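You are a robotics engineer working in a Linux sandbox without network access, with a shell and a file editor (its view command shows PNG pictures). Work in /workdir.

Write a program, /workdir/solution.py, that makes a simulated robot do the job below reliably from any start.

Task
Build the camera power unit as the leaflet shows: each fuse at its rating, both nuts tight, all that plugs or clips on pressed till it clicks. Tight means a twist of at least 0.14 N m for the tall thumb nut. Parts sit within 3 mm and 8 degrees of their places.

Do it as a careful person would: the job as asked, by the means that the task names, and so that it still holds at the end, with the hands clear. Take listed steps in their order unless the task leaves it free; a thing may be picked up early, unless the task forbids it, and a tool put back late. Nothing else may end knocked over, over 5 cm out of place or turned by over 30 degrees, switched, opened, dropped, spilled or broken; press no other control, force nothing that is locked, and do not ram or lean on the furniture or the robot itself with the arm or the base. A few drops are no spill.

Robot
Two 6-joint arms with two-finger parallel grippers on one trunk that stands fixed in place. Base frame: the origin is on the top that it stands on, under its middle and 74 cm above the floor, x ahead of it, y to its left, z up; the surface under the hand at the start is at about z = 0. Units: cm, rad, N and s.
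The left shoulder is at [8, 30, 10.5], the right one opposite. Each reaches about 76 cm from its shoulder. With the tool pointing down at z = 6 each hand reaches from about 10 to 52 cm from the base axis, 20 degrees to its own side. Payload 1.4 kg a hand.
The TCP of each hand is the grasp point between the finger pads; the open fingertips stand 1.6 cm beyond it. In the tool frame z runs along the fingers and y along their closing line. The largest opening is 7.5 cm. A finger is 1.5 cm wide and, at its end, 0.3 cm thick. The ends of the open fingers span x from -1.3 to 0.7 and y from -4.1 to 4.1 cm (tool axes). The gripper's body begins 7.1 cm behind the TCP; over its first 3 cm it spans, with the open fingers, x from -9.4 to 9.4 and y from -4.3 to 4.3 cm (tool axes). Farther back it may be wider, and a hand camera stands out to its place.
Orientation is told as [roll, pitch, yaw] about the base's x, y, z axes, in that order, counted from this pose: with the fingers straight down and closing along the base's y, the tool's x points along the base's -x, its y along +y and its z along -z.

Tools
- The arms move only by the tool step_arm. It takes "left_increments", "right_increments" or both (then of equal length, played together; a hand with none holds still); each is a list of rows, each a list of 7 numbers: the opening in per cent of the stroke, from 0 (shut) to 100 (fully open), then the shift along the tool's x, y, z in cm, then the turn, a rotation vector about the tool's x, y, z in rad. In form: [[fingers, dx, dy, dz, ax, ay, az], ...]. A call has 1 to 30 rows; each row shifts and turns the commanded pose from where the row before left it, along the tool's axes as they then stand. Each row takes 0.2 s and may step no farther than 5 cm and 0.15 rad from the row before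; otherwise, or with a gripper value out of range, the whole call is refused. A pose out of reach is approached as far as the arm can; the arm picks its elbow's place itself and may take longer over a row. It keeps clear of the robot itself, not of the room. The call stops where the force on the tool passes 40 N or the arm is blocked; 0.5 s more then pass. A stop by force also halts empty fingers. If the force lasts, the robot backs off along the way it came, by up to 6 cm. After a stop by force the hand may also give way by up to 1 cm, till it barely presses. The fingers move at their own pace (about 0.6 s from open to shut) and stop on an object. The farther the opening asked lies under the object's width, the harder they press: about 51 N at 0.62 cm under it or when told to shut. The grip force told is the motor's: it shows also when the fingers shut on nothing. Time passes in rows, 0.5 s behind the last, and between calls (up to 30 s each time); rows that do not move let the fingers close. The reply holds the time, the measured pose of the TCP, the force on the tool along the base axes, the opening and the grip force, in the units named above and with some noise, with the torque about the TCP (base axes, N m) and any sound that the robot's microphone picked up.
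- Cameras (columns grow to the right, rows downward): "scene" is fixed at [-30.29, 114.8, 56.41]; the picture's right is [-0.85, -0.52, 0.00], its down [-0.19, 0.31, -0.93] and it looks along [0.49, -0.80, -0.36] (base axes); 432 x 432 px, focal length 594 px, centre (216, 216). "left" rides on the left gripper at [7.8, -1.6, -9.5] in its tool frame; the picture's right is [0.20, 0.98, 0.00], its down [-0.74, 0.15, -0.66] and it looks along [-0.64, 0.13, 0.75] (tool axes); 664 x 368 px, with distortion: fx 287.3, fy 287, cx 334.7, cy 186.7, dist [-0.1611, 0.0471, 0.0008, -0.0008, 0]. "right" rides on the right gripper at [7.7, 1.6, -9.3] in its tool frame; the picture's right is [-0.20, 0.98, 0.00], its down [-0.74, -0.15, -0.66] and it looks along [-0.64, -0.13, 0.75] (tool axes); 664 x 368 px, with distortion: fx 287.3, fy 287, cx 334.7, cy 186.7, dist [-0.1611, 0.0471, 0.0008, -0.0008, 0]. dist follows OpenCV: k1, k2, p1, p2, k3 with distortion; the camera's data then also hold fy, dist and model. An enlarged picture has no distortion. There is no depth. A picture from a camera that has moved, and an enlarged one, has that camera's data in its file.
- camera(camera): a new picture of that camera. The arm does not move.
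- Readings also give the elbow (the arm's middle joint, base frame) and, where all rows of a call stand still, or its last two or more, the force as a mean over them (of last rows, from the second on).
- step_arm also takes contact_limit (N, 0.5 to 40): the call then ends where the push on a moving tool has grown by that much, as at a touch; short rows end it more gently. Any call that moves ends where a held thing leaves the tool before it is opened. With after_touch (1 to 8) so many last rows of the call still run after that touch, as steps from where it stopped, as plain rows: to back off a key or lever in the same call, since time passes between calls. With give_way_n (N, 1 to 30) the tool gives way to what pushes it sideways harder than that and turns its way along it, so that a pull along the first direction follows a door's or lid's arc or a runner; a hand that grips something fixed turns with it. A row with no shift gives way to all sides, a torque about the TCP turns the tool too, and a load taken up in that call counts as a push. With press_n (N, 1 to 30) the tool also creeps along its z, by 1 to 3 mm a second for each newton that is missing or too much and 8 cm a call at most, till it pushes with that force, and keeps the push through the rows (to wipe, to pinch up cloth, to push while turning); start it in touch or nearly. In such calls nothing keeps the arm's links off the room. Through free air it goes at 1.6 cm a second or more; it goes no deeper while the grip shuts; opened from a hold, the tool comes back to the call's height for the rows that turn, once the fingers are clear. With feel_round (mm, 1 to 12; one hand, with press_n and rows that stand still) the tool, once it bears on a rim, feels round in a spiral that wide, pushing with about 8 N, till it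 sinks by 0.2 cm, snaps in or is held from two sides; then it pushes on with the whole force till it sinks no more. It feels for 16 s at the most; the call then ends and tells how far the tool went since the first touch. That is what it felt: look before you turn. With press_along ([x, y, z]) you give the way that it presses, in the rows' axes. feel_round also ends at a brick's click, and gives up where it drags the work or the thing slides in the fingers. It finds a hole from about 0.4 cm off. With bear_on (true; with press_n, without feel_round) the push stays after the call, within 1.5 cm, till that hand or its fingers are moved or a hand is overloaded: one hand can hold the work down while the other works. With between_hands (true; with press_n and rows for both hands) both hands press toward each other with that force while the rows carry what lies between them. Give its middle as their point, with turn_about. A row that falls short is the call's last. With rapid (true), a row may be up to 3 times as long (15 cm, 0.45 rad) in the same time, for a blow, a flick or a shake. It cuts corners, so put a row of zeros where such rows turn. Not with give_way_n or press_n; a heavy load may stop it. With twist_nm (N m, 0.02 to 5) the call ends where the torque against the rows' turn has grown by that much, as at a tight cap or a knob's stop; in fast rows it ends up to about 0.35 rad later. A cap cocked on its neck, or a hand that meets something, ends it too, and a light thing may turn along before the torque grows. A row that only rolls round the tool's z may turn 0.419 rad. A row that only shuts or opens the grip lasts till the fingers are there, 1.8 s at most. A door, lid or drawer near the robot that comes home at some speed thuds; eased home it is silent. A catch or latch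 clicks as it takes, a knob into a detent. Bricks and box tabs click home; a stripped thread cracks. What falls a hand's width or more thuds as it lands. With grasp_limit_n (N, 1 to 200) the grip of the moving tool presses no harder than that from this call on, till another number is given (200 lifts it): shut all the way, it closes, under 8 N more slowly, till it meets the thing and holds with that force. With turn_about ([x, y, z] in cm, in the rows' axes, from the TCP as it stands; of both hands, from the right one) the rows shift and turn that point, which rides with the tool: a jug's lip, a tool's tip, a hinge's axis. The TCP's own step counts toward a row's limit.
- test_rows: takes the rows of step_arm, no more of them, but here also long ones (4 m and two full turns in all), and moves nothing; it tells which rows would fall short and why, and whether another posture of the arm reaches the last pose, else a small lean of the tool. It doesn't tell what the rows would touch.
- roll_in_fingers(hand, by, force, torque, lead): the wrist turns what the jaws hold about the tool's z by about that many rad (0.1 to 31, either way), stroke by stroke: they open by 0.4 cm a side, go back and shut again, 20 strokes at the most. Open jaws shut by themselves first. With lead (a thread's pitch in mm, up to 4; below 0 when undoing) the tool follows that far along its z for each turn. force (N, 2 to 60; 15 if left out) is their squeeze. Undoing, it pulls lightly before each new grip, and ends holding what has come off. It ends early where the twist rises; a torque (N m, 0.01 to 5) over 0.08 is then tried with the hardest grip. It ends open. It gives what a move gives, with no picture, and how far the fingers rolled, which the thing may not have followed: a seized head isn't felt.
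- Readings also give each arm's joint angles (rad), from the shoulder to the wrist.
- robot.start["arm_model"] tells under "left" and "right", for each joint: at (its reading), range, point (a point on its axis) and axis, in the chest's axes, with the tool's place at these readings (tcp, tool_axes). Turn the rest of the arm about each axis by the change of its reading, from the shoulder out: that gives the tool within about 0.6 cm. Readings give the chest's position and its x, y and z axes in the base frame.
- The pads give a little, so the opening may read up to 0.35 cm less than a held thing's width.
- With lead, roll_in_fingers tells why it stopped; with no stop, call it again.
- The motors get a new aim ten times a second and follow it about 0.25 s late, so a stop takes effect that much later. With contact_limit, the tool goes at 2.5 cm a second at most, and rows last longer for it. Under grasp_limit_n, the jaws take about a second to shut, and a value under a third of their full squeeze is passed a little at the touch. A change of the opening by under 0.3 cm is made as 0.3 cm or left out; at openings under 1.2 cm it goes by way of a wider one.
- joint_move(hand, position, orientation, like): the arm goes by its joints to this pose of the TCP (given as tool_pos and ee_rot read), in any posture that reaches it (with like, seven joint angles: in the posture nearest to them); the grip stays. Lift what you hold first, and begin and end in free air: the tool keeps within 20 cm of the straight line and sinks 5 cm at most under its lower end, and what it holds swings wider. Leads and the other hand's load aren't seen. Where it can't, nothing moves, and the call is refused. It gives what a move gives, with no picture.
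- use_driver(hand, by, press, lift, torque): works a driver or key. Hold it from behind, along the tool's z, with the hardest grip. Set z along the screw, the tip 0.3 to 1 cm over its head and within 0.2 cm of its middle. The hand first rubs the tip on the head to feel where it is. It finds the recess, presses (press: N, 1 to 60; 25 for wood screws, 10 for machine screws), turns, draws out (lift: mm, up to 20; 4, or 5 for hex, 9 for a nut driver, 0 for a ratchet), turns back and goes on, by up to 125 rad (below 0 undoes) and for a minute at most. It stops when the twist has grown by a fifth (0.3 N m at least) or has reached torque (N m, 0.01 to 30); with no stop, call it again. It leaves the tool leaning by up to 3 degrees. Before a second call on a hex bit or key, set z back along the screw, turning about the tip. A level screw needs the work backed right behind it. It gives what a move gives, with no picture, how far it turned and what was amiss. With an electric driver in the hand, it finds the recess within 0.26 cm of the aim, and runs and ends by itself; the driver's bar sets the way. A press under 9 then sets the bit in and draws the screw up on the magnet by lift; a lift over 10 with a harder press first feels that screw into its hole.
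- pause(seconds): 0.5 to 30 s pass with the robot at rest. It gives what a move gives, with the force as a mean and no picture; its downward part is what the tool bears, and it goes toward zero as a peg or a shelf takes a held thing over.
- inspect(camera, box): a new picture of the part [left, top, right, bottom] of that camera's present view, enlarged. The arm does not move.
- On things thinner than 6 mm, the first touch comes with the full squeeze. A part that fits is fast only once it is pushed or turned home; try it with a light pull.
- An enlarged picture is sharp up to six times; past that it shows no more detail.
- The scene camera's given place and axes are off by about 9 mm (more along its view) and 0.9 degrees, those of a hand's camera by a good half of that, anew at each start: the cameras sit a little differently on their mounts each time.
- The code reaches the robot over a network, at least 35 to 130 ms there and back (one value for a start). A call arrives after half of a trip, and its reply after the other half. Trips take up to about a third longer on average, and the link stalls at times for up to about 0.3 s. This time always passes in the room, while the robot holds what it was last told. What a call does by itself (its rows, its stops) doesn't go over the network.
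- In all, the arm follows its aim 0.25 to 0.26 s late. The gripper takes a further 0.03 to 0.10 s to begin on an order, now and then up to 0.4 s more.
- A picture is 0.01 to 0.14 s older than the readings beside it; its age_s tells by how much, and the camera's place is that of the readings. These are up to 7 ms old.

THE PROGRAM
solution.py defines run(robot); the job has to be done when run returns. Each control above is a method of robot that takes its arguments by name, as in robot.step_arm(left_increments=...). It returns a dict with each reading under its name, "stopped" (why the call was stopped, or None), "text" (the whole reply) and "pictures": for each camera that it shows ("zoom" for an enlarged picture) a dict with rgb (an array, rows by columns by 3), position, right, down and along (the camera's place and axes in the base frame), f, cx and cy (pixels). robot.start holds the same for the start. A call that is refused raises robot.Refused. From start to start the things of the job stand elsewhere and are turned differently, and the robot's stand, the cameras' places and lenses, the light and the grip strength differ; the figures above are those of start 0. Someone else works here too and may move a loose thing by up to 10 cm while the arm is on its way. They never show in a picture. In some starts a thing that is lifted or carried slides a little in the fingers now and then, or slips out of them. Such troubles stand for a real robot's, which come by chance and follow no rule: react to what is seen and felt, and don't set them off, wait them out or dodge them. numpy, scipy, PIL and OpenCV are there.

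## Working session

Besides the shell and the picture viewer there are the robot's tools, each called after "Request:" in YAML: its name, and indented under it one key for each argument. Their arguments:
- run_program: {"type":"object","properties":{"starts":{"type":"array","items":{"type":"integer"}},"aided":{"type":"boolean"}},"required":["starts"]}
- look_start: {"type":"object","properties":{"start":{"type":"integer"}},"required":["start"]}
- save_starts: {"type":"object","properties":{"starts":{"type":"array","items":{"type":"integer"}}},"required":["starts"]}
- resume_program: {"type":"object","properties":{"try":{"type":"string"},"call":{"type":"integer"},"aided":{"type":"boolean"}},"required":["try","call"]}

Start 0 reads:
time_s: 0.0
left_tool_pos: [39.65, 29.68, 11.72]
left_ee_rot: [-0.003, 0.028, 0.0]
left_ft_force: [0.6, -0.1, -0.9]
left_ft_torque: [0.0, 0.0, -0.01]
left_finger_gap: 7.5
left_gripper_force: 0.1
left_joint angles: [0.007, 0.452, 0.0, 1.304, 1.412, 1.567, 0.007]
left_elbow: [19.49, 29.91, 34.31]
right_tool_pos: [39.81, -29.69, 12.47]
right_ee_rot: [0.004, 0.031, -0.004]
right_ft_force: [1.4, 0.9, 0.1]
right_ft_torque: [0.02, 0.01, -0.02]
right_finger_gap: 7.5
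right_gripper_force: 0.1
right_joint angles: [0.007, 0.464, 0.0, 1.257, 1.45, 1.567, 0.009]
right_elbow: [19.8, -29.92, 34.11]
chest position: [-0.0, 0.01, 10.51]
chest axes: [[1.0, 0.0, 0.0], [0.0, 1.0, 0.0], [0.0, 0.0, 1.0]]
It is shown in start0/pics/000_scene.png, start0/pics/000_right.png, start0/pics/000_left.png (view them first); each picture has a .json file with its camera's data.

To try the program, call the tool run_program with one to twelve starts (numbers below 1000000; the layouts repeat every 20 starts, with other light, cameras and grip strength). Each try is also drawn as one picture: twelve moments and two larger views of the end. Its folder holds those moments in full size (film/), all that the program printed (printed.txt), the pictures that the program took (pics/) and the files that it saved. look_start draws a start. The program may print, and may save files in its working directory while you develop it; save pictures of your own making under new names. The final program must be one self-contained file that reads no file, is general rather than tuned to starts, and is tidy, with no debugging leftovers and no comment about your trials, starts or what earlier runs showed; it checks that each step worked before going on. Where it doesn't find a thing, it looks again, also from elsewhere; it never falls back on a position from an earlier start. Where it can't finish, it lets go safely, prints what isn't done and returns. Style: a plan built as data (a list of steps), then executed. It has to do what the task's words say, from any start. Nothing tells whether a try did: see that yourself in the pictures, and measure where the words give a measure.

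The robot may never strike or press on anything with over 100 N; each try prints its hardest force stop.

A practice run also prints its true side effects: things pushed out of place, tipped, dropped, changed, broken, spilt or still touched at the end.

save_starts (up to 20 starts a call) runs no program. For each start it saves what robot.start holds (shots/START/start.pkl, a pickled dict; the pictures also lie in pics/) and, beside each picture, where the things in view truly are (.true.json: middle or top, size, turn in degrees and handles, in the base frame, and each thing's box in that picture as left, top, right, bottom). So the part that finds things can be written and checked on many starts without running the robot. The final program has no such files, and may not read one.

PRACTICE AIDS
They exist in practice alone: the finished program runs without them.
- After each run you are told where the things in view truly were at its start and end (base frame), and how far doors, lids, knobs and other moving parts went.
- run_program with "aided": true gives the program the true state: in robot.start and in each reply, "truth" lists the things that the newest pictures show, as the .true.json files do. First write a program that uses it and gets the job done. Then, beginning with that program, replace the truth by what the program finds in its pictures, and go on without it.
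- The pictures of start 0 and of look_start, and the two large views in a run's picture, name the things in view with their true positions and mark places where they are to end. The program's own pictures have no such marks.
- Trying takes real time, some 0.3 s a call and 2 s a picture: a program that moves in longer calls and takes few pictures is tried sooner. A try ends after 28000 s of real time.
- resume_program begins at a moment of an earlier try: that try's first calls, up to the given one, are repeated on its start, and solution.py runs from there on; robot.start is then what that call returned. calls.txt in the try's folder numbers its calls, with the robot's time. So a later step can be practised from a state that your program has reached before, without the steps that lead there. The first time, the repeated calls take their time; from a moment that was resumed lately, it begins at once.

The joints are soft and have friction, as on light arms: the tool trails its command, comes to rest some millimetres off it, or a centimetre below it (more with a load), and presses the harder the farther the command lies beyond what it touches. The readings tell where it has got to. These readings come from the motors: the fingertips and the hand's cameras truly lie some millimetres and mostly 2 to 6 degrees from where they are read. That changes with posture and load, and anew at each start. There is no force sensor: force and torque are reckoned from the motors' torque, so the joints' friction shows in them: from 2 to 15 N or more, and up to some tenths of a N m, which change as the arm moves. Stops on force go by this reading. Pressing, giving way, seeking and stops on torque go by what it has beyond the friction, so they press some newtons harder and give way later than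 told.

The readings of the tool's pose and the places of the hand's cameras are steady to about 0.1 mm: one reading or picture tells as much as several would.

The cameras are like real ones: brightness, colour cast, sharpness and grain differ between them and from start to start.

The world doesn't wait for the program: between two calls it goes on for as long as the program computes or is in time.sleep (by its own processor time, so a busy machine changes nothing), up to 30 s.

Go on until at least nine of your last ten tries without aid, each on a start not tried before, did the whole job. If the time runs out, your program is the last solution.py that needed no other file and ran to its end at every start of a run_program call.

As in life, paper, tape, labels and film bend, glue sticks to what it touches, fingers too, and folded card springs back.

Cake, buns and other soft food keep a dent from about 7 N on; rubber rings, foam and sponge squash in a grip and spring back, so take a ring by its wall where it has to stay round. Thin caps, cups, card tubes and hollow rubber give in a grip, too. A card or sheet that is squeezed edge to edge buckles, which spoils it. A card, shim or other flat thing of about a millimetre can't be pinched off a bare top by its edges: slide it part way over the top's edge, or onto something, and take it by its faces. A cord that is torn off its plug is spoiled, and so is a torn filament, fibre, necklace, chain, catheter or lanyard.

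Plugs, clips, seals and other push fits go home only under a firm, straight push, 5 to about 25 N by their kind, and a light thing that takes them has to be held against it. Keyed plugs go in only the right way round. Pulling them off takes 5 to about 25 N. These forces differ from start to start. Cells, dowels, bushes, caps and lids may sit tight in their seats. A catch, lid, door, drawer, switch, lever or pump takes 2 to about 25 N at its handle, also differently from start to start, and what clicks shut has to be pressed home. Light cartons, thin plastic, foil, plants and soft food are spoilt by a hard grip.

```bash
cd /workdir; ls -laR . | head -50; cat start0/pics/*.json; nproc; free -g; python3 -c "import cv2, scipy, numpy; print(cv2.__version__, scipy.__version__, numpy.__version__)"
```

```text
.:
total 16
drwxr-xr-x  4 agent agent 4096 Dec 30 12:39 .
drwxr-xr-x 22 root  root  4096 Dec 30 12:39 ..
drwxr-xr-x  2 agent agent 4096 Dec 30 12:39 pics
drwxr-xr-x  3 agent agent 4096 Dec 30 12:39 start0

./pics:
total 8
drwxr-xr-x 2 agent agent 4096 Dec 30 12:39 .
drwxr-xr-x 4 agent agent 4096 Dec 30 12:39 ..

./start0:
total 12
drwxr-xr-x 3 agent agent 4096 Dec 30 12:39 .
drwxr-xr-x 4 agent agent 4096 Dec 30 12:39 ..
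drwxr-xr-x 2 agent agent 4096 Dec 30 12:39 pics

./start0/pics:
total 948
drwxr-xr-x 2 agent agent   4096 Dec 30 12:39 .
drwxr-xr-x 3 agent agent   4096 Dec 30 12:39 ..
-rw-r--r-- 1 agent agent    274 Jan  1  1970 000_left.json
-rw-r--r-- 1 agent agent 309140 Jan  1  1970 000_left.png
-rw-r--r-- 1 agent agent    277 Jan  1  1970 000_right.json
-rw-r--r-- 1 agent agent 337403 Jan  1  1970 000_right.png
-rw-r--r-- 1 agent agent    197 Jan  1  1970 000_scene.json
-rw-r--r-- 1 agent agent 296404 Jan  1  1970 000_scene.png
{"position": [32.09, 28.07, 21.41], "right": [-0.2029, 0.9792, 0.0015], "down": [0.7553, 0.1556, 0.6366], "along": [0.6231, 0.1303, -0.7712], "f": 287.3, "cx": 334.7, "cy": 186.7, "fy": 287.0, "dist": [-0.1611, 0.0471, 0.0008, -0.0008, 0], "model": "radial", "age_s": 0.036}{"position": [32.52, -28.11, 22.11], "right": [0.2062, 0.9785, -0.0031], "down": [0.7568, -0.1575, 0.6343], "along": [0.6202, -0.1332, -0.7731], "f": 287.3, "cx": 334.7, "cy": 186.7, "fy": 287.0, "dist": [-0.1611, 0.0471, 0.0008, -0.0008, 0], "model": "radial", "age_s": 0.014}{"position": [-30.29, 114.8, 56.41], "right": [-0.8534, -0.5212, 0.0], "down": [-0.1879, 0.3076, -0.9328], "along": [0.4861, -0.7961, -0.3605], "f": 593.5, "cx": 216.0, "cy": 216.0, "age_s": 0.044}2
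               total        used        free      shared  buff/cache   available
Mem:               3           0           3           0           0           3
Swap:              0           0           0
4.12.0 1.16.1 2.3.5
```

View /workdir/start0/pics/000_scene.png

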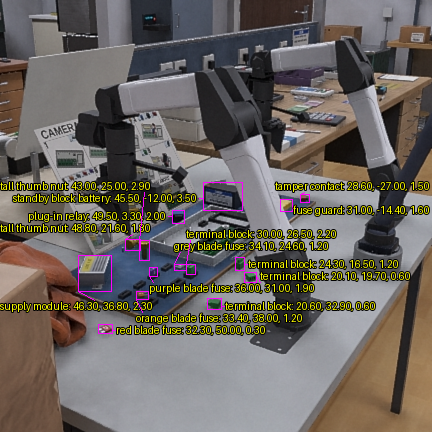

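View /workdir/start0/pics/000_right.png

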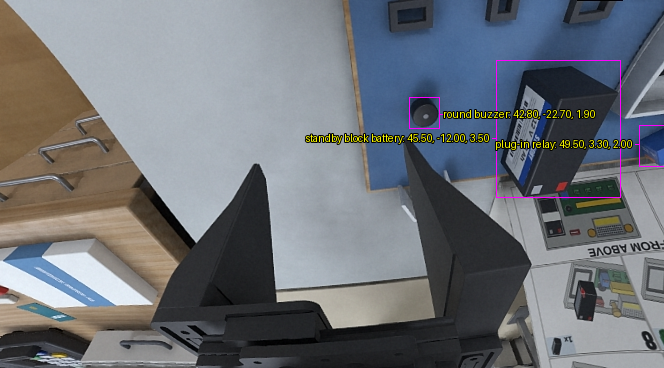

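View /workdir/start0/pics/000_left.png

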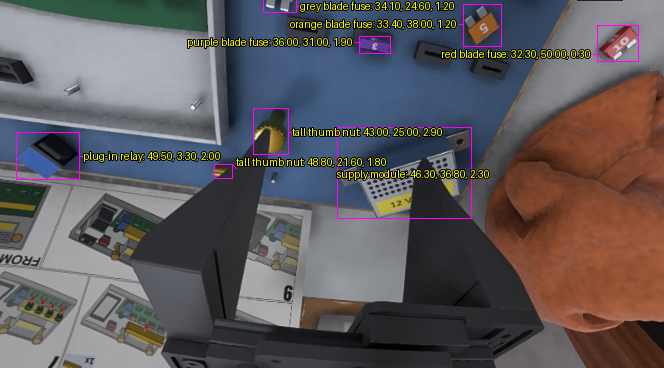

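Request:
save_starts:
  starts: [0,1,2,3,4,5,6,7,8,9,10,11,12,13,14,15,16,17,18,19]

```text
shots/0: start.pkl, pics/000_scene.true.json, pics/000_right.true.json, pics/000_left.true.json
shots/1: start.pkl, pics/000_scene.true.json, pics/000_right.true.json, pics/000_left.true.json
shots/2: start.pkl, pics/000_scene.true.json, pics/000_right.true.json, pics/000_left.true.json
shots/3: start.pkl, pics/000_scene.true.json, pics/000_right.true.json, pics/000_left.true.json
shots/4: start.pkl, pics/000_scene.true.json, pics/000_right.true.json, pics/000_left.true.json
shots/5: start.pkl, pics/000_scene.true.json, pics/000_right.true.json, pics/000_left.true.json
shots/6: start.pkl, pics/000_scene.true.json, pics/000_right.true.json, pics/000_left.true.json
shots/7: start.pkl, pics/000_scene.true.json, pics/000_right.true.json, pics/000_left.true.json
shots/8: start.pkl, pics/000_scene.true.json, pics/000_right.true.json, pics/000_left.true.json
shots/9: start.pkl, pics/000_scene.true.json, pics/000_right.true.json, pics/000_left.true.json
shots/10: start.pkl, pics/000_scene.true.json, pics/000_right.true.json, pics/000_left.true.json
shots/11: start.pkl, pics/000_scene.true.json, pics/000_right.true.json, pics/000_left.true.json
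shots/12: start.pkl, pics/000_scene.true.json, pics/000_right.true.json, pics/000_left.true.json
shots/13: start.pkl, pics/000_scene.true.json, pics/000_right.true.json, pics/000_left.true.json
shots/14: start.pkl, pics/000_scene.true.json, pics/000_right.true.json, pics/000_left.true.json
shots/15: start.pkl, pics/000_scene.true.json, pics/000_right.true.json, pics/000_left.true.json
shots/16: start.pkl, pics/000_scene.true.json, pics/000_right.true.json, pics/000_left.true.json
shots/17: start.pkl, pics/000_scene.true.json, pics/000_right.true.json, pics/000_left.true.json
shots/18: start.pkl, pics/000_scene.true.json, pics/000_right.true.json, pics/000_left.true.json
shots/19: start.pkl, pics/000_scene.true.json, pics/000_right.true.json, pics/000_left.true.json
```

```bash
cd /workdir; ls -R shots | head -30
```

```text
shots:
0
1
10
11
12
13
14
15
16
17
18
19
2
3
4
5
6
7
8
9

shots/0:
pics
start.pkl

shots/0/pics:
000_left.json
000_left.png
000_left.true.json
```

```bash
cd /workdir; for c in scene left right; do echo == $c; cat shots/0/pics/000_$c.true.json; echo; done; python3 -c "
import pickle
d=pickle.load(open('shots/0/start.pkl','rb'))
for k,v in d.items():
    if k=='pictures':
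        for c,p in v.items(): print(c,{a:(b.shape if hasattr(b,'shape') and b.ndim==3 else b) for a,b in p.items()})
    else: print(k,repr(v))
"
```

```text
== scene
{"time_s": 0.0, "things": [{"name": "supply module", "centre": [46.3, 36.8, 2.3], "size": [11.9, 5.1, 2.8], "yaw": 122.0, "tilt": 0, "foot_top_z": [0.9, 3.7], "box": [78, 255, 111, 291]}, {"name": "standby block battery", "centre": [45.5, -12.0, 3.5], "size": [4.3, 9.7, 5.2], "yaw": -90.0, "tilt": 0, "foot_top_z": [0.9, 6.1], "box": [203, 182, 242, 210]}, {"name": "purple blade fuse", "centre": [36.0, 31.0, 1.9], "size": [1.9, 0.6, 1.9], "yaw": -90.0, "tilt": 0, "foot_top_z": [1.0, 2.9], "box": [149, 267, 157, 276]}, {"name": "terminal block", "centre": [20.1, 19.7, 0.6], "size": [1.6, 1.2, 2.3], "yaw": -124.0, "tilt": 90, "foot_top_z": [0.0, 1.3], "box": [244, 272, 256, 282]}, {"name": "red blade fuse", "centre": [32.3, 50.0, 0.3], "size": [1.9, 0.6, 1.9], "yaw": -19.0, "tilt": 88, "foot_top_z": [0.0, 0.6], "box": [98, 324, 112, 333]}, {"name": "terminal block", "centre": [24.3, 16.5, 1.2], "size": [1.6, 1.2, 2.3], "yaw": -94.0, "tilt": 180, "foot_top_z": [0.0, 2.3], "box": [235, 257, 244, 270]}, {"name": "grey blade fuse", "centre": [34.1, 24.6, 1.2], "size": [1.9, 0.6, 1.9], "yaw": -95.0, "tilt": 88, "foot_top_z": [0.9, 1.5], "box": [174, 264, 186, 270]}, {"name": "terminal block", "centre": [20.6, 32.9, 0.6], "size": [1.6, 1.2, 2.3], "yaw": -81.0, "tilt": 90, "foot_top_z": [0.0, 1.3], "box": [207, 298, 221, 309]}, {"name": "orange blade fuse", "centre": [33.4, 38.0, 1.2], "size": [1.9, 0.6, 1.9], "yaw": 143.0, "tilt": 88, "foot_top_z": [0.9, 1.5], "box": [136, 291, 148, 299]}, {"name": "terminal block", "centre": [30.0, 26.5, 2.2], "size": [1.6, 1.2, 2.3], "yaw": -90.0, "tilt": 0, "foot_top_z": [1.0, 3.3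], "box": [186, 264, 195, 274]}, {"name": "fuse guard", "centre": [31.0, -14.4, 1.6], "size": [13.0, 1.5, 2.9], "yaw": -90.0, "tilt": 90, "foot_top_z": [0.9, 2.4], "box": [280, 199, 292, 211]}, {"name": "plug-in relay", "centre": [49.5, 3.3, 2.0], "size": [2.2, 2.8, 4.0], "yaw": -52.0, "tilt": 90, "foot_top_z": [0.9, 3.1], "box": [172, 210, 184, 223]}, {"name": "round buzzer", "centre": [42.8, -22.7, 1.9], "size": [2.1, 2.1, 2.0], "yaw": 136.0, "tilt": 0, "foot_top_z": [0.9, 2.9]}, {"name": "tamper contact", "centre": [28.6, -27.0, 1.5], "size": [2.8, 1.2, 2.3], "yaw": 114.0, "tilt": 90, "foot_top_z": [0.9, 2.1], "box": [300, 194, 309, 202]}, {"name": "tall thumb nut", "centre": [48.8, 21.6, 1.8], "size": [2.2, 2.2, 3.9], "yaw": -82.0, "tilt": 80, "foot_top_z": [0.4, 3.3], "box": [125, 239, 140, 250]}, {"name": "tall thumb nut", "centre": [43.0, 25.0, 2.9], "size": [2.2, 2.2, 3.9], "yaw": -90.0, "tilt": 0, "foot_top_z": [0.9, 4.8], "box": [139, 240, 149, 260]}]}
== left
{"time_s": 0.0, "things": [{"name": "supply module", "centre": [46.3, 36.8, 2.3], "size": [11.9, 5.1, 2.8], "yaw": 122.0, "tilt": 0, "foot_top_z": [0.9, 3.7], "box": [337, 127, 471, 218]}, {"name": "standby block battery", "centre": [45.5, -12.0, 3.5], "size": [4.3, 9.7, 5.2], "yaw": -90.0, "tilt": 0, "foot_top_z": [0.9, 6.1]}, {"name": "purple blade fuse", "centre": [36.0, 31.0, 1.9], "size": [1.9, 0.6, 1.9], "yaw": -90.0, "tilt": 0, "foot_top_z": [1.0, 2.9], "box": [359, 36, 390, 53]}, {"name": "terminal block", "centre": [20.1, 19.7, 0.6], "size": [1.6, 1.2, 2.3], "yaw": -124.0, "tilt": 90, "foot_top_z": [0.0, 1.3]}, {"name": "red blade fuse", "centre": [32.3, 50.0, 0.3], "size": [1.9, 0.6, 1.9], "yaw": -19.0, "tilt": 88, "foot_top_z": [0.0, 0.6], "box": [597, 25, 638, 61]}, {"name": "terminal block",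 "centre": [24.3, 16.5, 1.2], "size": [1.6, 1.2, 2.3], "yaw": -94.0, "tilt": 180, "foot_top_z": [0.0, 2.3]}, {"name": "grey blade fuse", "centre": [34.1, 24.6, 1.2], "size": [1.9, 0.6, 1.9], "yaw": -95.0, "tilt": 88, "foot_top_z": [0.9, 1.5], "box": [263, -13, 296, 12]}, {"name": "terminal block", "centre": [20.6, 32.9, 0.6], "size": [1.6, 1.2, 2.3], "yaw": -81.0, "tilt": 90, "foot_top_z": [0.0, 1.3]}, {"name": "orange blade fuse", "centre": [33.4, 38.0, 1.2], "size": [1.9, 0.6, 1.9], "yaw": 143.0, "tilt": 88, "foot_top_z": [0.9, 1.5], "box": [463, 4, 501, 46]}, {"name": "terminal block", "centre": [30.0, 26.5, 2.2], "size": [1.6, 1.2, 2.3], "yaw": -90.0, "tilt": 0, "foot_top_z": [1.0, 3.3]}, {"name": "fuse guard", "centre": [31.0, -14.4, 1.6], "size": [13.0, 1.5, 2.9], "yaw": -90.0, "tilt": 90, "foot_top_z": [0.9, 2.4]}, {"name": "plug-in relay", "centre": [49.5, 3.3, 2.0], "size": [2.2, 2.8, 4.0], "yaw": -52.0, "tilt": 90, "foot_top_z": [0.9, 3.1], "box": [16, 132, 79, 179]}, {"name": "round buzzer", "centre": [42.8, -22.7, 1.9], "size": [2.1, 2.1, 2.0], "yaw": 136.0, "tilt": 0, "foot_top_z": [0.9, 2.9]}, {"name": "tamper contact", "centre": [28.6, -27.0, 1.5], "size": [2.8, 1.2, 2.3], "yaw": 114.0, "tilt": 90, "foot_top_z": [0.9, 2.1]}, {"name": "tall thumb nut", "centre": [48.8, 21.6, 1.8], "size": [2.2, 2.2, 3.9], "yaw": -82.0, "tilt": 80, "foot_top_z": [0.4, 3.3], "box": [214, 164, 232, 178]}, {"name": "tall thumb nut", "centre": [43.0, 25.0, 2.9], "size": [2.2, 2.2, 3.9], "yaw": -90.0, "tilt": 0, "foot_top_z": [0.9, 4.8], "box": [253, 108, 288, 154]}]}
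== right
{"time_s": 0.0, "things": [{"name": "supply module", "centre": [46.3, 36.8, 2.3], "size": [11.9, 5.1, 2.8], "yaw": 122.0, "tilt": 0, "foot_top_z": [0.9, 3.7]}, {"name": "standby block battery", "centre": [45.5, -12.0, 3.5], "size": [4.3, 9.7, 5.2], "yaw": -90.0, "tilt": 0, "foot_top_z": [0.9, 6.1], "box": [496, 60, 620, 197]}, {"name": "purple blade fuse", "centre": [36.0, 31.0, 1.9], "size": [1.9, 0.6, 1.9], "yaw": -90.0, "tilt": 0, "foot_top_z": [1.0, 2.9]}, {"name": "terminal block", "centre": [20.1, 19.7, 0.6], "size": [1.6, 1.2, 2.3], "yaw": -124.0, "tilt": 90, "foot_top_z": [0.0, 1.3]}, {"name": "red blade fuse", "centre": [32.3, 50.0, 0.3], "size": [1.9, 0.6, 1.9], "yaw": -19.0, "tilt": 88, "foot_top_z": [0.0, 0.6]}, {"name": "terminal block", "centre": [24.3, 16.5, 1.2], "size": [1.6, 1.2, 2.3], "yaw": -94.0, "tilt": 180, "foot_top_z": [0.0, 2.3]}, {"name": "grey blade fuse", "centre": [34.1, 24.6, 1.2], "size": [1.9, 0.6, 1.9], "yaw": -95.0, "tilt": 88, "foot_top_z": [0.9, 1.5]}, {"name": "terminal block", "centre": [20.6, 32.9, 0.6], "size": [1.6, 1.2, 2.3], "yaw": -81.0, "tilt": 90, "foot_top_z": [0.0, 1.3]}, {"name": "orange blade fuse", "centre": [33.4, 38.0, 1.2], "size": [1.9, 0.6, 1.9], "yaw": 143.0, "tilt": 88, "foot_top_z": [0.9, 1.5]}, {"name": "terminal block", "centre": [30.0, 26.5, 2.2], "size": [1.6, 1.2, 2.3], "yaw": -90.0, "tilt": 0, "foot_top_z": [1.0, 3.3]}, {"name": "fuse guard", "centre": [31.0, -14.4, 1.6], "size": [13.0, 1.5, 2.9], "yaw": -90.0, "tilt": 90, "foot_top_z": [0.9, 2.4]}, {"name": "plug-in relay", "centre": [49.5, 3.3, 2.0], "size": [2.2, 2.8, 4.0], "yaw": -52.0, "tilt": 90, "foot_top_z": [0.9, 3.1], "box": [639, 125, 670, 166]}, {"name": "round buzzer", "centre": [42.8, -22.7, 1.9], "size": [2.1, 2.1, 2.0], "yaw": 136.0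, "tilt": 0, "foot_top_z": [0.9, 2.9], "box": [409, 97, 439, 128]}, {"name": "tamper contact", "centre": [28.6, -27.0, 1.5], "size": [2.8, 1.2, 2.3], "yaw": 114.0, "tilt": 90, "foot_top_z": [0.9, 2.1]}, {"name": "tall thumb nut", "centre": [48.8, 21.6, 1.8], "size": [2.2, 2.2, 3.9], "yaw": -82.0, "tilt": 80, "foot_top_z": [0.4, 3.3]}, {"name": "tall thumb nut", "centre": [43.0, 25.0, 2.9], "size": [2.2, 2.2, 3.9], "yaw": -90.0, "tilt": 0, "foot_top_z": [0.9, 4.8]}]}
stopped None
text 'time_s: 0.0\nleft_tool_pos: [39.65, 29.68, 11.72]\nleft_ee_rot: [-0.003, 0.028, 0.0]\nleft_ft_force: [0.6, -0.1, -0.9]\nleft_ft_torque: [0.0, 0.0, -0.01]\nleft_finger_gap: 7.5\nleft_gripper_force: 0.1\nleft_joint angles: [0.007, 0.452, 0.0, 1.304, 1.412, 1.567, 0.007]\nleft_elbow: [19.49, 29.91, 34.31]\nright_tool_pos: [39.81, -29.69, 12.47]\nright_ee_rot: [0.004, 0.031, -0.004]\nright_ft_force: [1.4, 0.9, 0.1]\nright_ft_torque: [0.02, 0.01, -0.02]\nright_finger_gap: 7.5\nright_gripper_force: 0.1\nright_joint angles: [0.007, 0.464, 0.0, 1.257, 1.45, 1.567, 0.009]\nright_elbow: [19.8, -29.92, 34.11]\nchest position: [-0.0, 0.01, 10.51]\nchest axes: [[1.0, 0.0, 0.0], [0.0, 1.0, 0.0], [0.0, 0.0, 1.0]]'
time_s 0.0
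left_tool_pos [39.65, 29.68, 11.72]
left_ee_rot [-0.003, 0.028, 0.0]
left_ft_force [0.6, -0.1, -0.9]
left_ft_torque [0.0, 0.0, -0.01]
left_finger_gap 7.5
left_gripper_force 0.1
left_joint angles [0.007, 0.452, 0.0, 1.304, 1.412, 1.567, 0.007]
left_elbow [19.49, 29.91, 34.31]
right_tool_pos [39.81, -29.69, 12.47]
right_ee_rot [0.004, 0.031, -0.004]
right_ft_force [1.4, 0.9, 0.1]
right_ft_torque [0.02, 0.01, -0.02]
right_finger_gap 7.5
right_gripper_force 0.1
right_joint angles [0.007, 0.464, 0.0, 1.257, 1.45, 1.567, 0.009]
right_elbow [19.8, -29.92, 34.11]
chest position [-0.0, 0.01, 10.51]
chest axes [[1.0, 0.0, 0.0], [0.0, 1.0, 0.0], [0.0, 0.0, 1.0]]
scene {'position': array([-30.29, 114.8 ,  56.41]), 'right': array([-0.8534, -0.5212,  0.    ]), 'down': array([-0.1879,  0.3076, -0.9328]), 'along': array([ 0.4861, -0.7961, -0.3605]), 'f': 593.5, 'cx': 216.0, 'cy': 216.0, 'age_s': 0.044, 'rgb': (432, 432, 3)}
right {'position': array([ 32.52, -28.11,  22.11]), 'right': array([ 0.2062,  0.9785, -0.0031]), 'down': array([ 0.7568, -0.1575,  0.6343]), 'along': array([ 0.6202, -0.1332, -0.7731]), 'f': 287.3, 'cx': 334.7, 'cy': 186.7, 'fy': 287.0, 'dist': array([-0.1611,  0.0471,  0.0008, -0.0008,  0.    ]), 'model': 'radial', 'age_s': 0.014, 'rgb': (368, 664, 3)}
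left {'position': array([32.09, 28.07, 21.41]), 'right': array([-0.2029,  0.9792,  0.0015]), 'down': array([0.7553, 0.1556, 0.6366]), 'along': array([ 0.6231,  0.1303, -0.7712]), 'f': 287.3, 'cx': 334.7, 'cy': 186.7, 'fy': 287.0, 'dist': array([-0.1611,  0.0471,  0.0008, -0.0008,  0.    ]), 'model': 'radial', 'age_s': 0.036, 'rgb': (368, 664, 3)}
arm_model {'left': {'at': [0.00681, 0.45221, 0.0, 1.30428, 1.41249, 1.56713, 0.0075], 'range': [[-2.58309, 3.01942], [-1.53589, 2.05949], [0.0, 0.0], [0.03491, 3.05433], [-1.53589, 1.53589], [0.03491, 3.10669], [-2.05949, 2.05949]], 'point': [[6.0, 30.0, -4.09], [8.0, 29.98, 0.0], [8.0, 29.98, 0.0], [19.53, 29.91, 23.75], [44.72, 29.74, 25.13], [48.47, 29.71, 17.62], [44.42, 29.73, 14.2]], 'axis': [[0.0, 0.0, -1.0], [0.0068, 1.0, 0.0], [0.0, 0.0, 0.0], [0.0068, 1.0, 0.0], [0.0068, 1.0, 0.0], [0.9996, -0.0068, -0.0274], [0.0274, 0.0036, 0.9996]], 'slides': [False, False, False, False, False, False, False], 'tcp': [39.66, 29.68, 1.22], 'tool_axes': [[-0.9996, -0.0008, 0.0274], [-0.0009, 1.0, -0.0035], [-0.0274, -0.0036, -0.9996]]}, 'right': {'at': [0.00663, 0.46478, 0.0, 1.25664, 1.45089, 1.56748, 0.0096], 'range': [[-2.58309, 3.01942], [-1.53589, 2.05949], [0.0, 0.0], [0.03491, 3.05433], [-1.53589, 1.53589], [0.03491, 3.10669], [-2.05949, 2.05949]], 'point': [[6.0, -30.0, -4.09], [8.0, -29.98, 0.0], [8.0, -29.98, 0.0], [19.83, -29.91, 23.6], [44.95, -29.74, 25.86], [48.67, -29.72, 18.34], [44.62, -29.73, 14.94]], 'axis': [[0.0, 0.0, 1.0], [-0.0067, 1.0, 0.0], [0.0, 0.0, 0.0], [-0.0067, 1.0, 0.0], [-0.0067, 1.0, 0.0], [-0.9995, -0.0067, 0.0306], [-0.0306, 0.0031, -0.9995]], 'slides': [False, False, False, False, False, False, False], 'tcp': [39.82, -29.68, 1.98], 'tool_axes': [[-0.9995, 0.0029, 0.0306], [0.003, 1.0, 0.003], [-0.0306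, 0.0031, -0.9995]]}}
```

```bash
cd /workdir; mkdir -p v; python3 -c "
from PIL import Image
ims=[Image.open(f'shots/{i}/pics/000_scene.png') for i in range(20)]
for k in range(2):
    W=Image.new('RGB',(432*4,432*3))
    for j,im in enumerate(ims[k*10:k*10+10]): W.paste(im,((j%4)*432,(j//4)*432))
    W.save(f'v/scenes{k}.png')
"
```

```text
(no output)
```

View /workdir/v/scenes0.png

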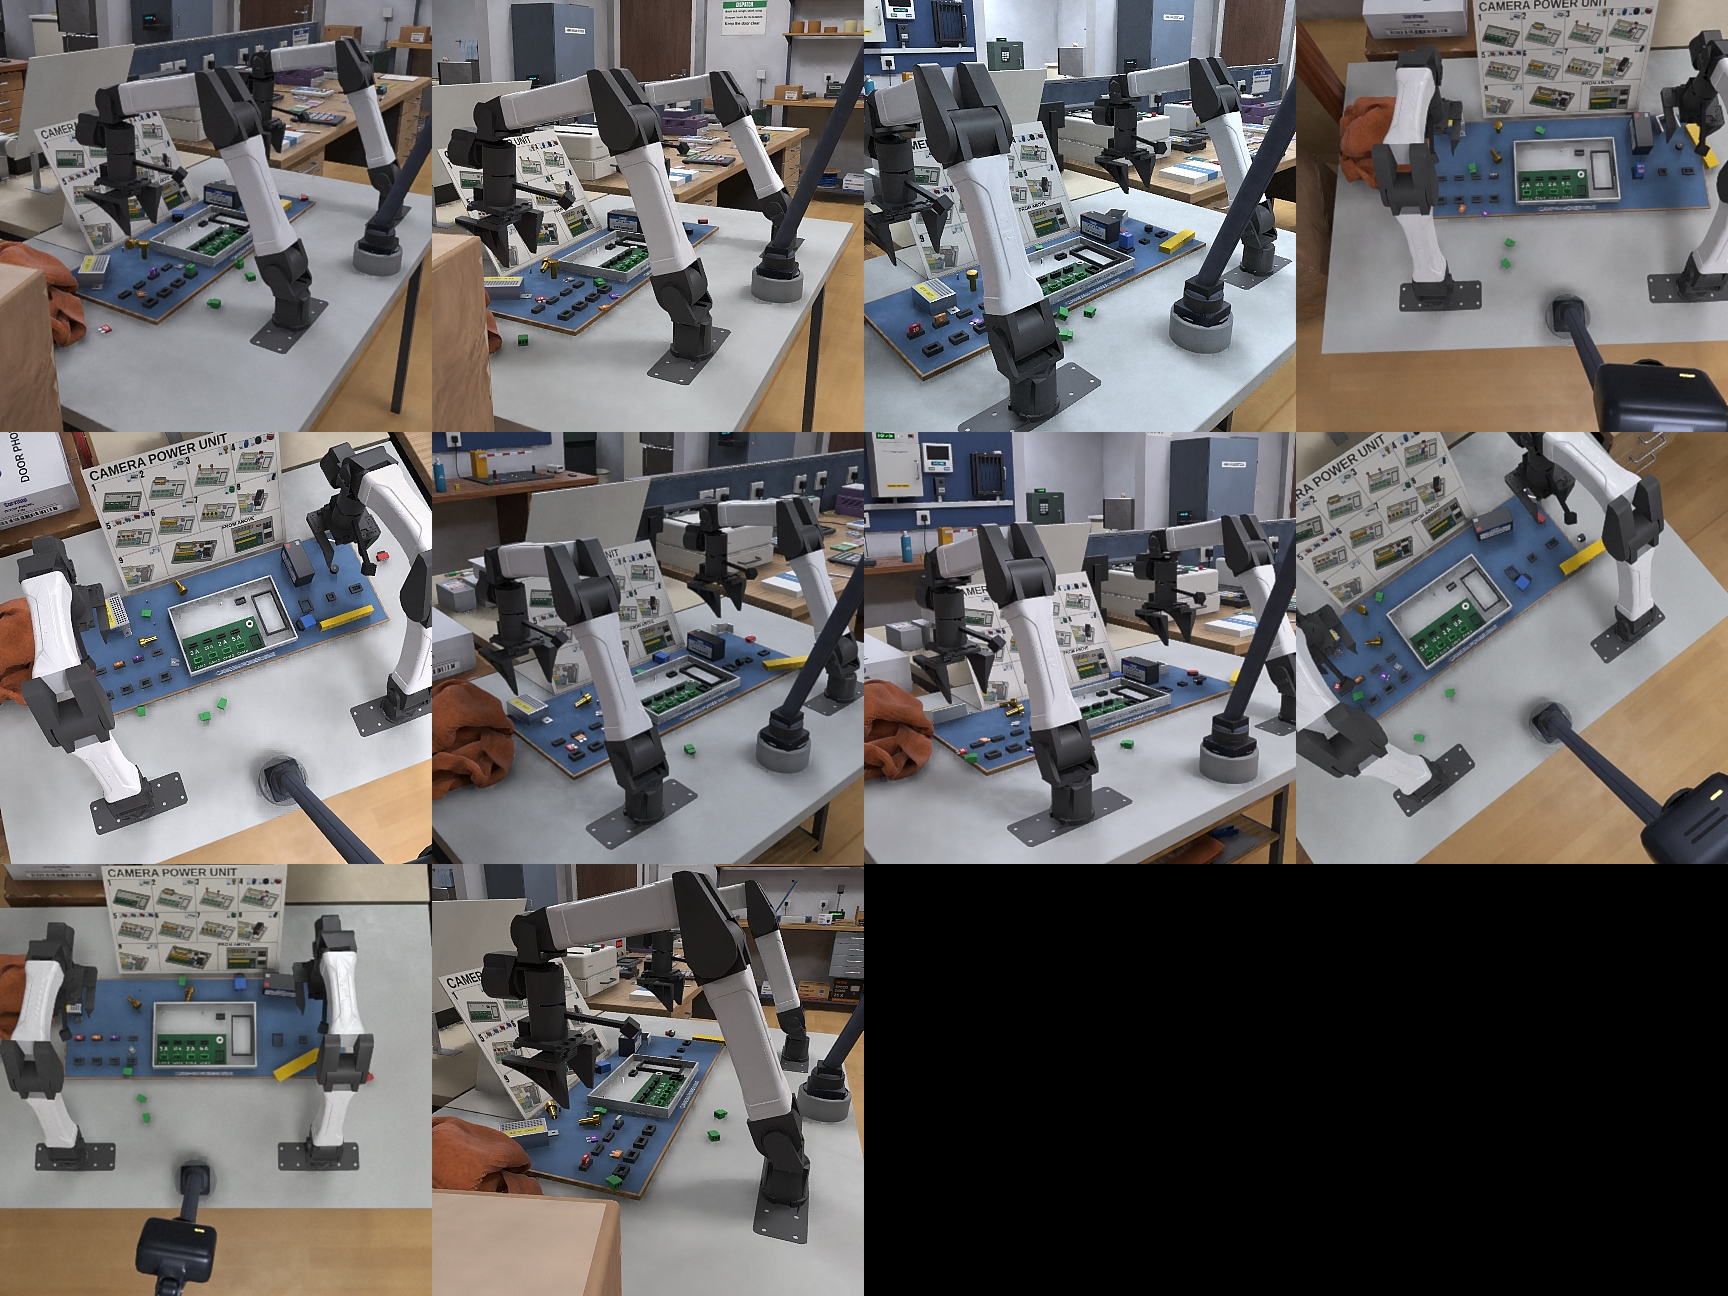

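```bash
cd /workdir; python3 -c "
import json
for i in range(20):
    T={}
    d=json.load(open(f'shots/{i}/pics/000_scene.true.json'))
    print('--',i, len(d['things']))
    for t in d['things']:
        print('   ',t['name'][:22].ljust(22),t['centre'],t['size'],t['yaw'],t['tilt'])
" | head -120
```

```text
-- 0 16
    supply module          [46.3, 36.8, 2.3] [11.9, 5.1, 2.8] 122.0 0
    standby block battery  [45.5, -12.0, 3.5] [4.3, 9.7, 5.2] -90.0 0
    purple blade fuse      [36.0, 31.0, 1.9] [1.9, 0.6, 1.9] -90.0 0
    terminal block         [20.1, 19.7, 0.6] [1.6, 1.2, 2.3] -124.0 90
    red blade fuse         [32.3, 50.0, 0.3] [1.9, 0.6, 1.9] -19.0 88
    terminal block         [24.3, 16.5, 1.2] [1.6, 1.2, 2.3] -94.0 180
    grey blade fuse        [34.1, 24.6, 1.2] [1.9, 0.6, 1.9] -95.0 88
    terminal block         [20.6, 32.9, 0.6] [1.6, 1.2, 2.3] -81.0 90
    orange blade fuse      [33.4, 38.0, 1.2] [1.9, 0.6, 1.9] 143.0 88
    terminal block         [30.0, 26.5, 2.2] [1.6, 1.2, 2.3] -90.0 0
    fuse guard             [31.0, -14.4, 1.6] [13.0, 1.5, 2.9] -90.0 90
    plug-in relay          [49.5, 3.3, 2.0] [2.2, 2.8, 4.0] -52.0 90
    round buzzer           [42.8, -22.7, 1.9] [2.1, 2.1, 2.0] 136.0 0
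    tamper contact         [28.6, -27.0, 1.5] [2.8, 1.2, 2.3] 114.0 90
    tall thumb nut         [48.8, 21.6, 1.8] [2.2, 2.2, 3.9] -82.0 80
    tall thumb nut         [43.0, 25.0, 2.9] [2.2, 2.2, 3.9] -90.0 0
-- 1 16
    supply module          [46.9, 26.9, 2.3] [11.9, 5.1, 2.8] 28.0 0
    standby block battery  [45.5, -22.0, 3.5] [4.3, 9.7, 5.2] -90.0 0
    purple blade fuse      [26.7, 18.2, 1.2] [1.9, 0.6, 1.9] 138.0 88
    terminal block         [31.9, 39.8, 0.6] [1.6, 1.2, 2.3] -141.0 90
    red blade fuse         [38.2, 26.1, 1.2] [1.9, 0.6, 1.9] 51.0 88
    grey blade fuse        [39.4, 15.0, 1.2] [1.9, 0.6, 1.9] -23.0 88
    orange blade fuse      [26.1, 23.7, 1.2] [1.9, 0.6, 1.9] -118.0 88
    terminal block         [32.4, 14.5, 1.5] [1.6, 1.2, 2.3] 60.0 90
    fuse guard             [42.4, -36.1, 1.6] [13.0, 1.5, 2.9] 107.0 90
    plug-in relay          [35.0, -24.1, 2.0] [2.2, 2.8, 4.0] 177.0 90
    round buzzer           [29.4, -25.7, 1.9] [2.1, 2.1, 2.0] -75.0 0
    tamper contact         [31.6, -41.5, 0.6] [2.8, 1.2, 2.3] 26.0 90
    tall thumb nut         [47.4, 11.9, 1.8] [2.2, 2.2, 3.9] 109.0 80
    tall thumb nut         [43.0, 15.0, 2.9] [2.2, 2.2, 3.9] -90.0 0
    battery clip           [52.3, -38.2, 1.8] [5.1, 2.4, 4.7] 142.0 90Traceback (most recent call last):
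  File "<string>", line 8, in <module>
    print('   ',t['name'][:22].ljust(22),t['centre'],t['size'],t['yaw'],t['tilt'])
                                                     ~^^^^^^^^
KeyError: 'size'
```

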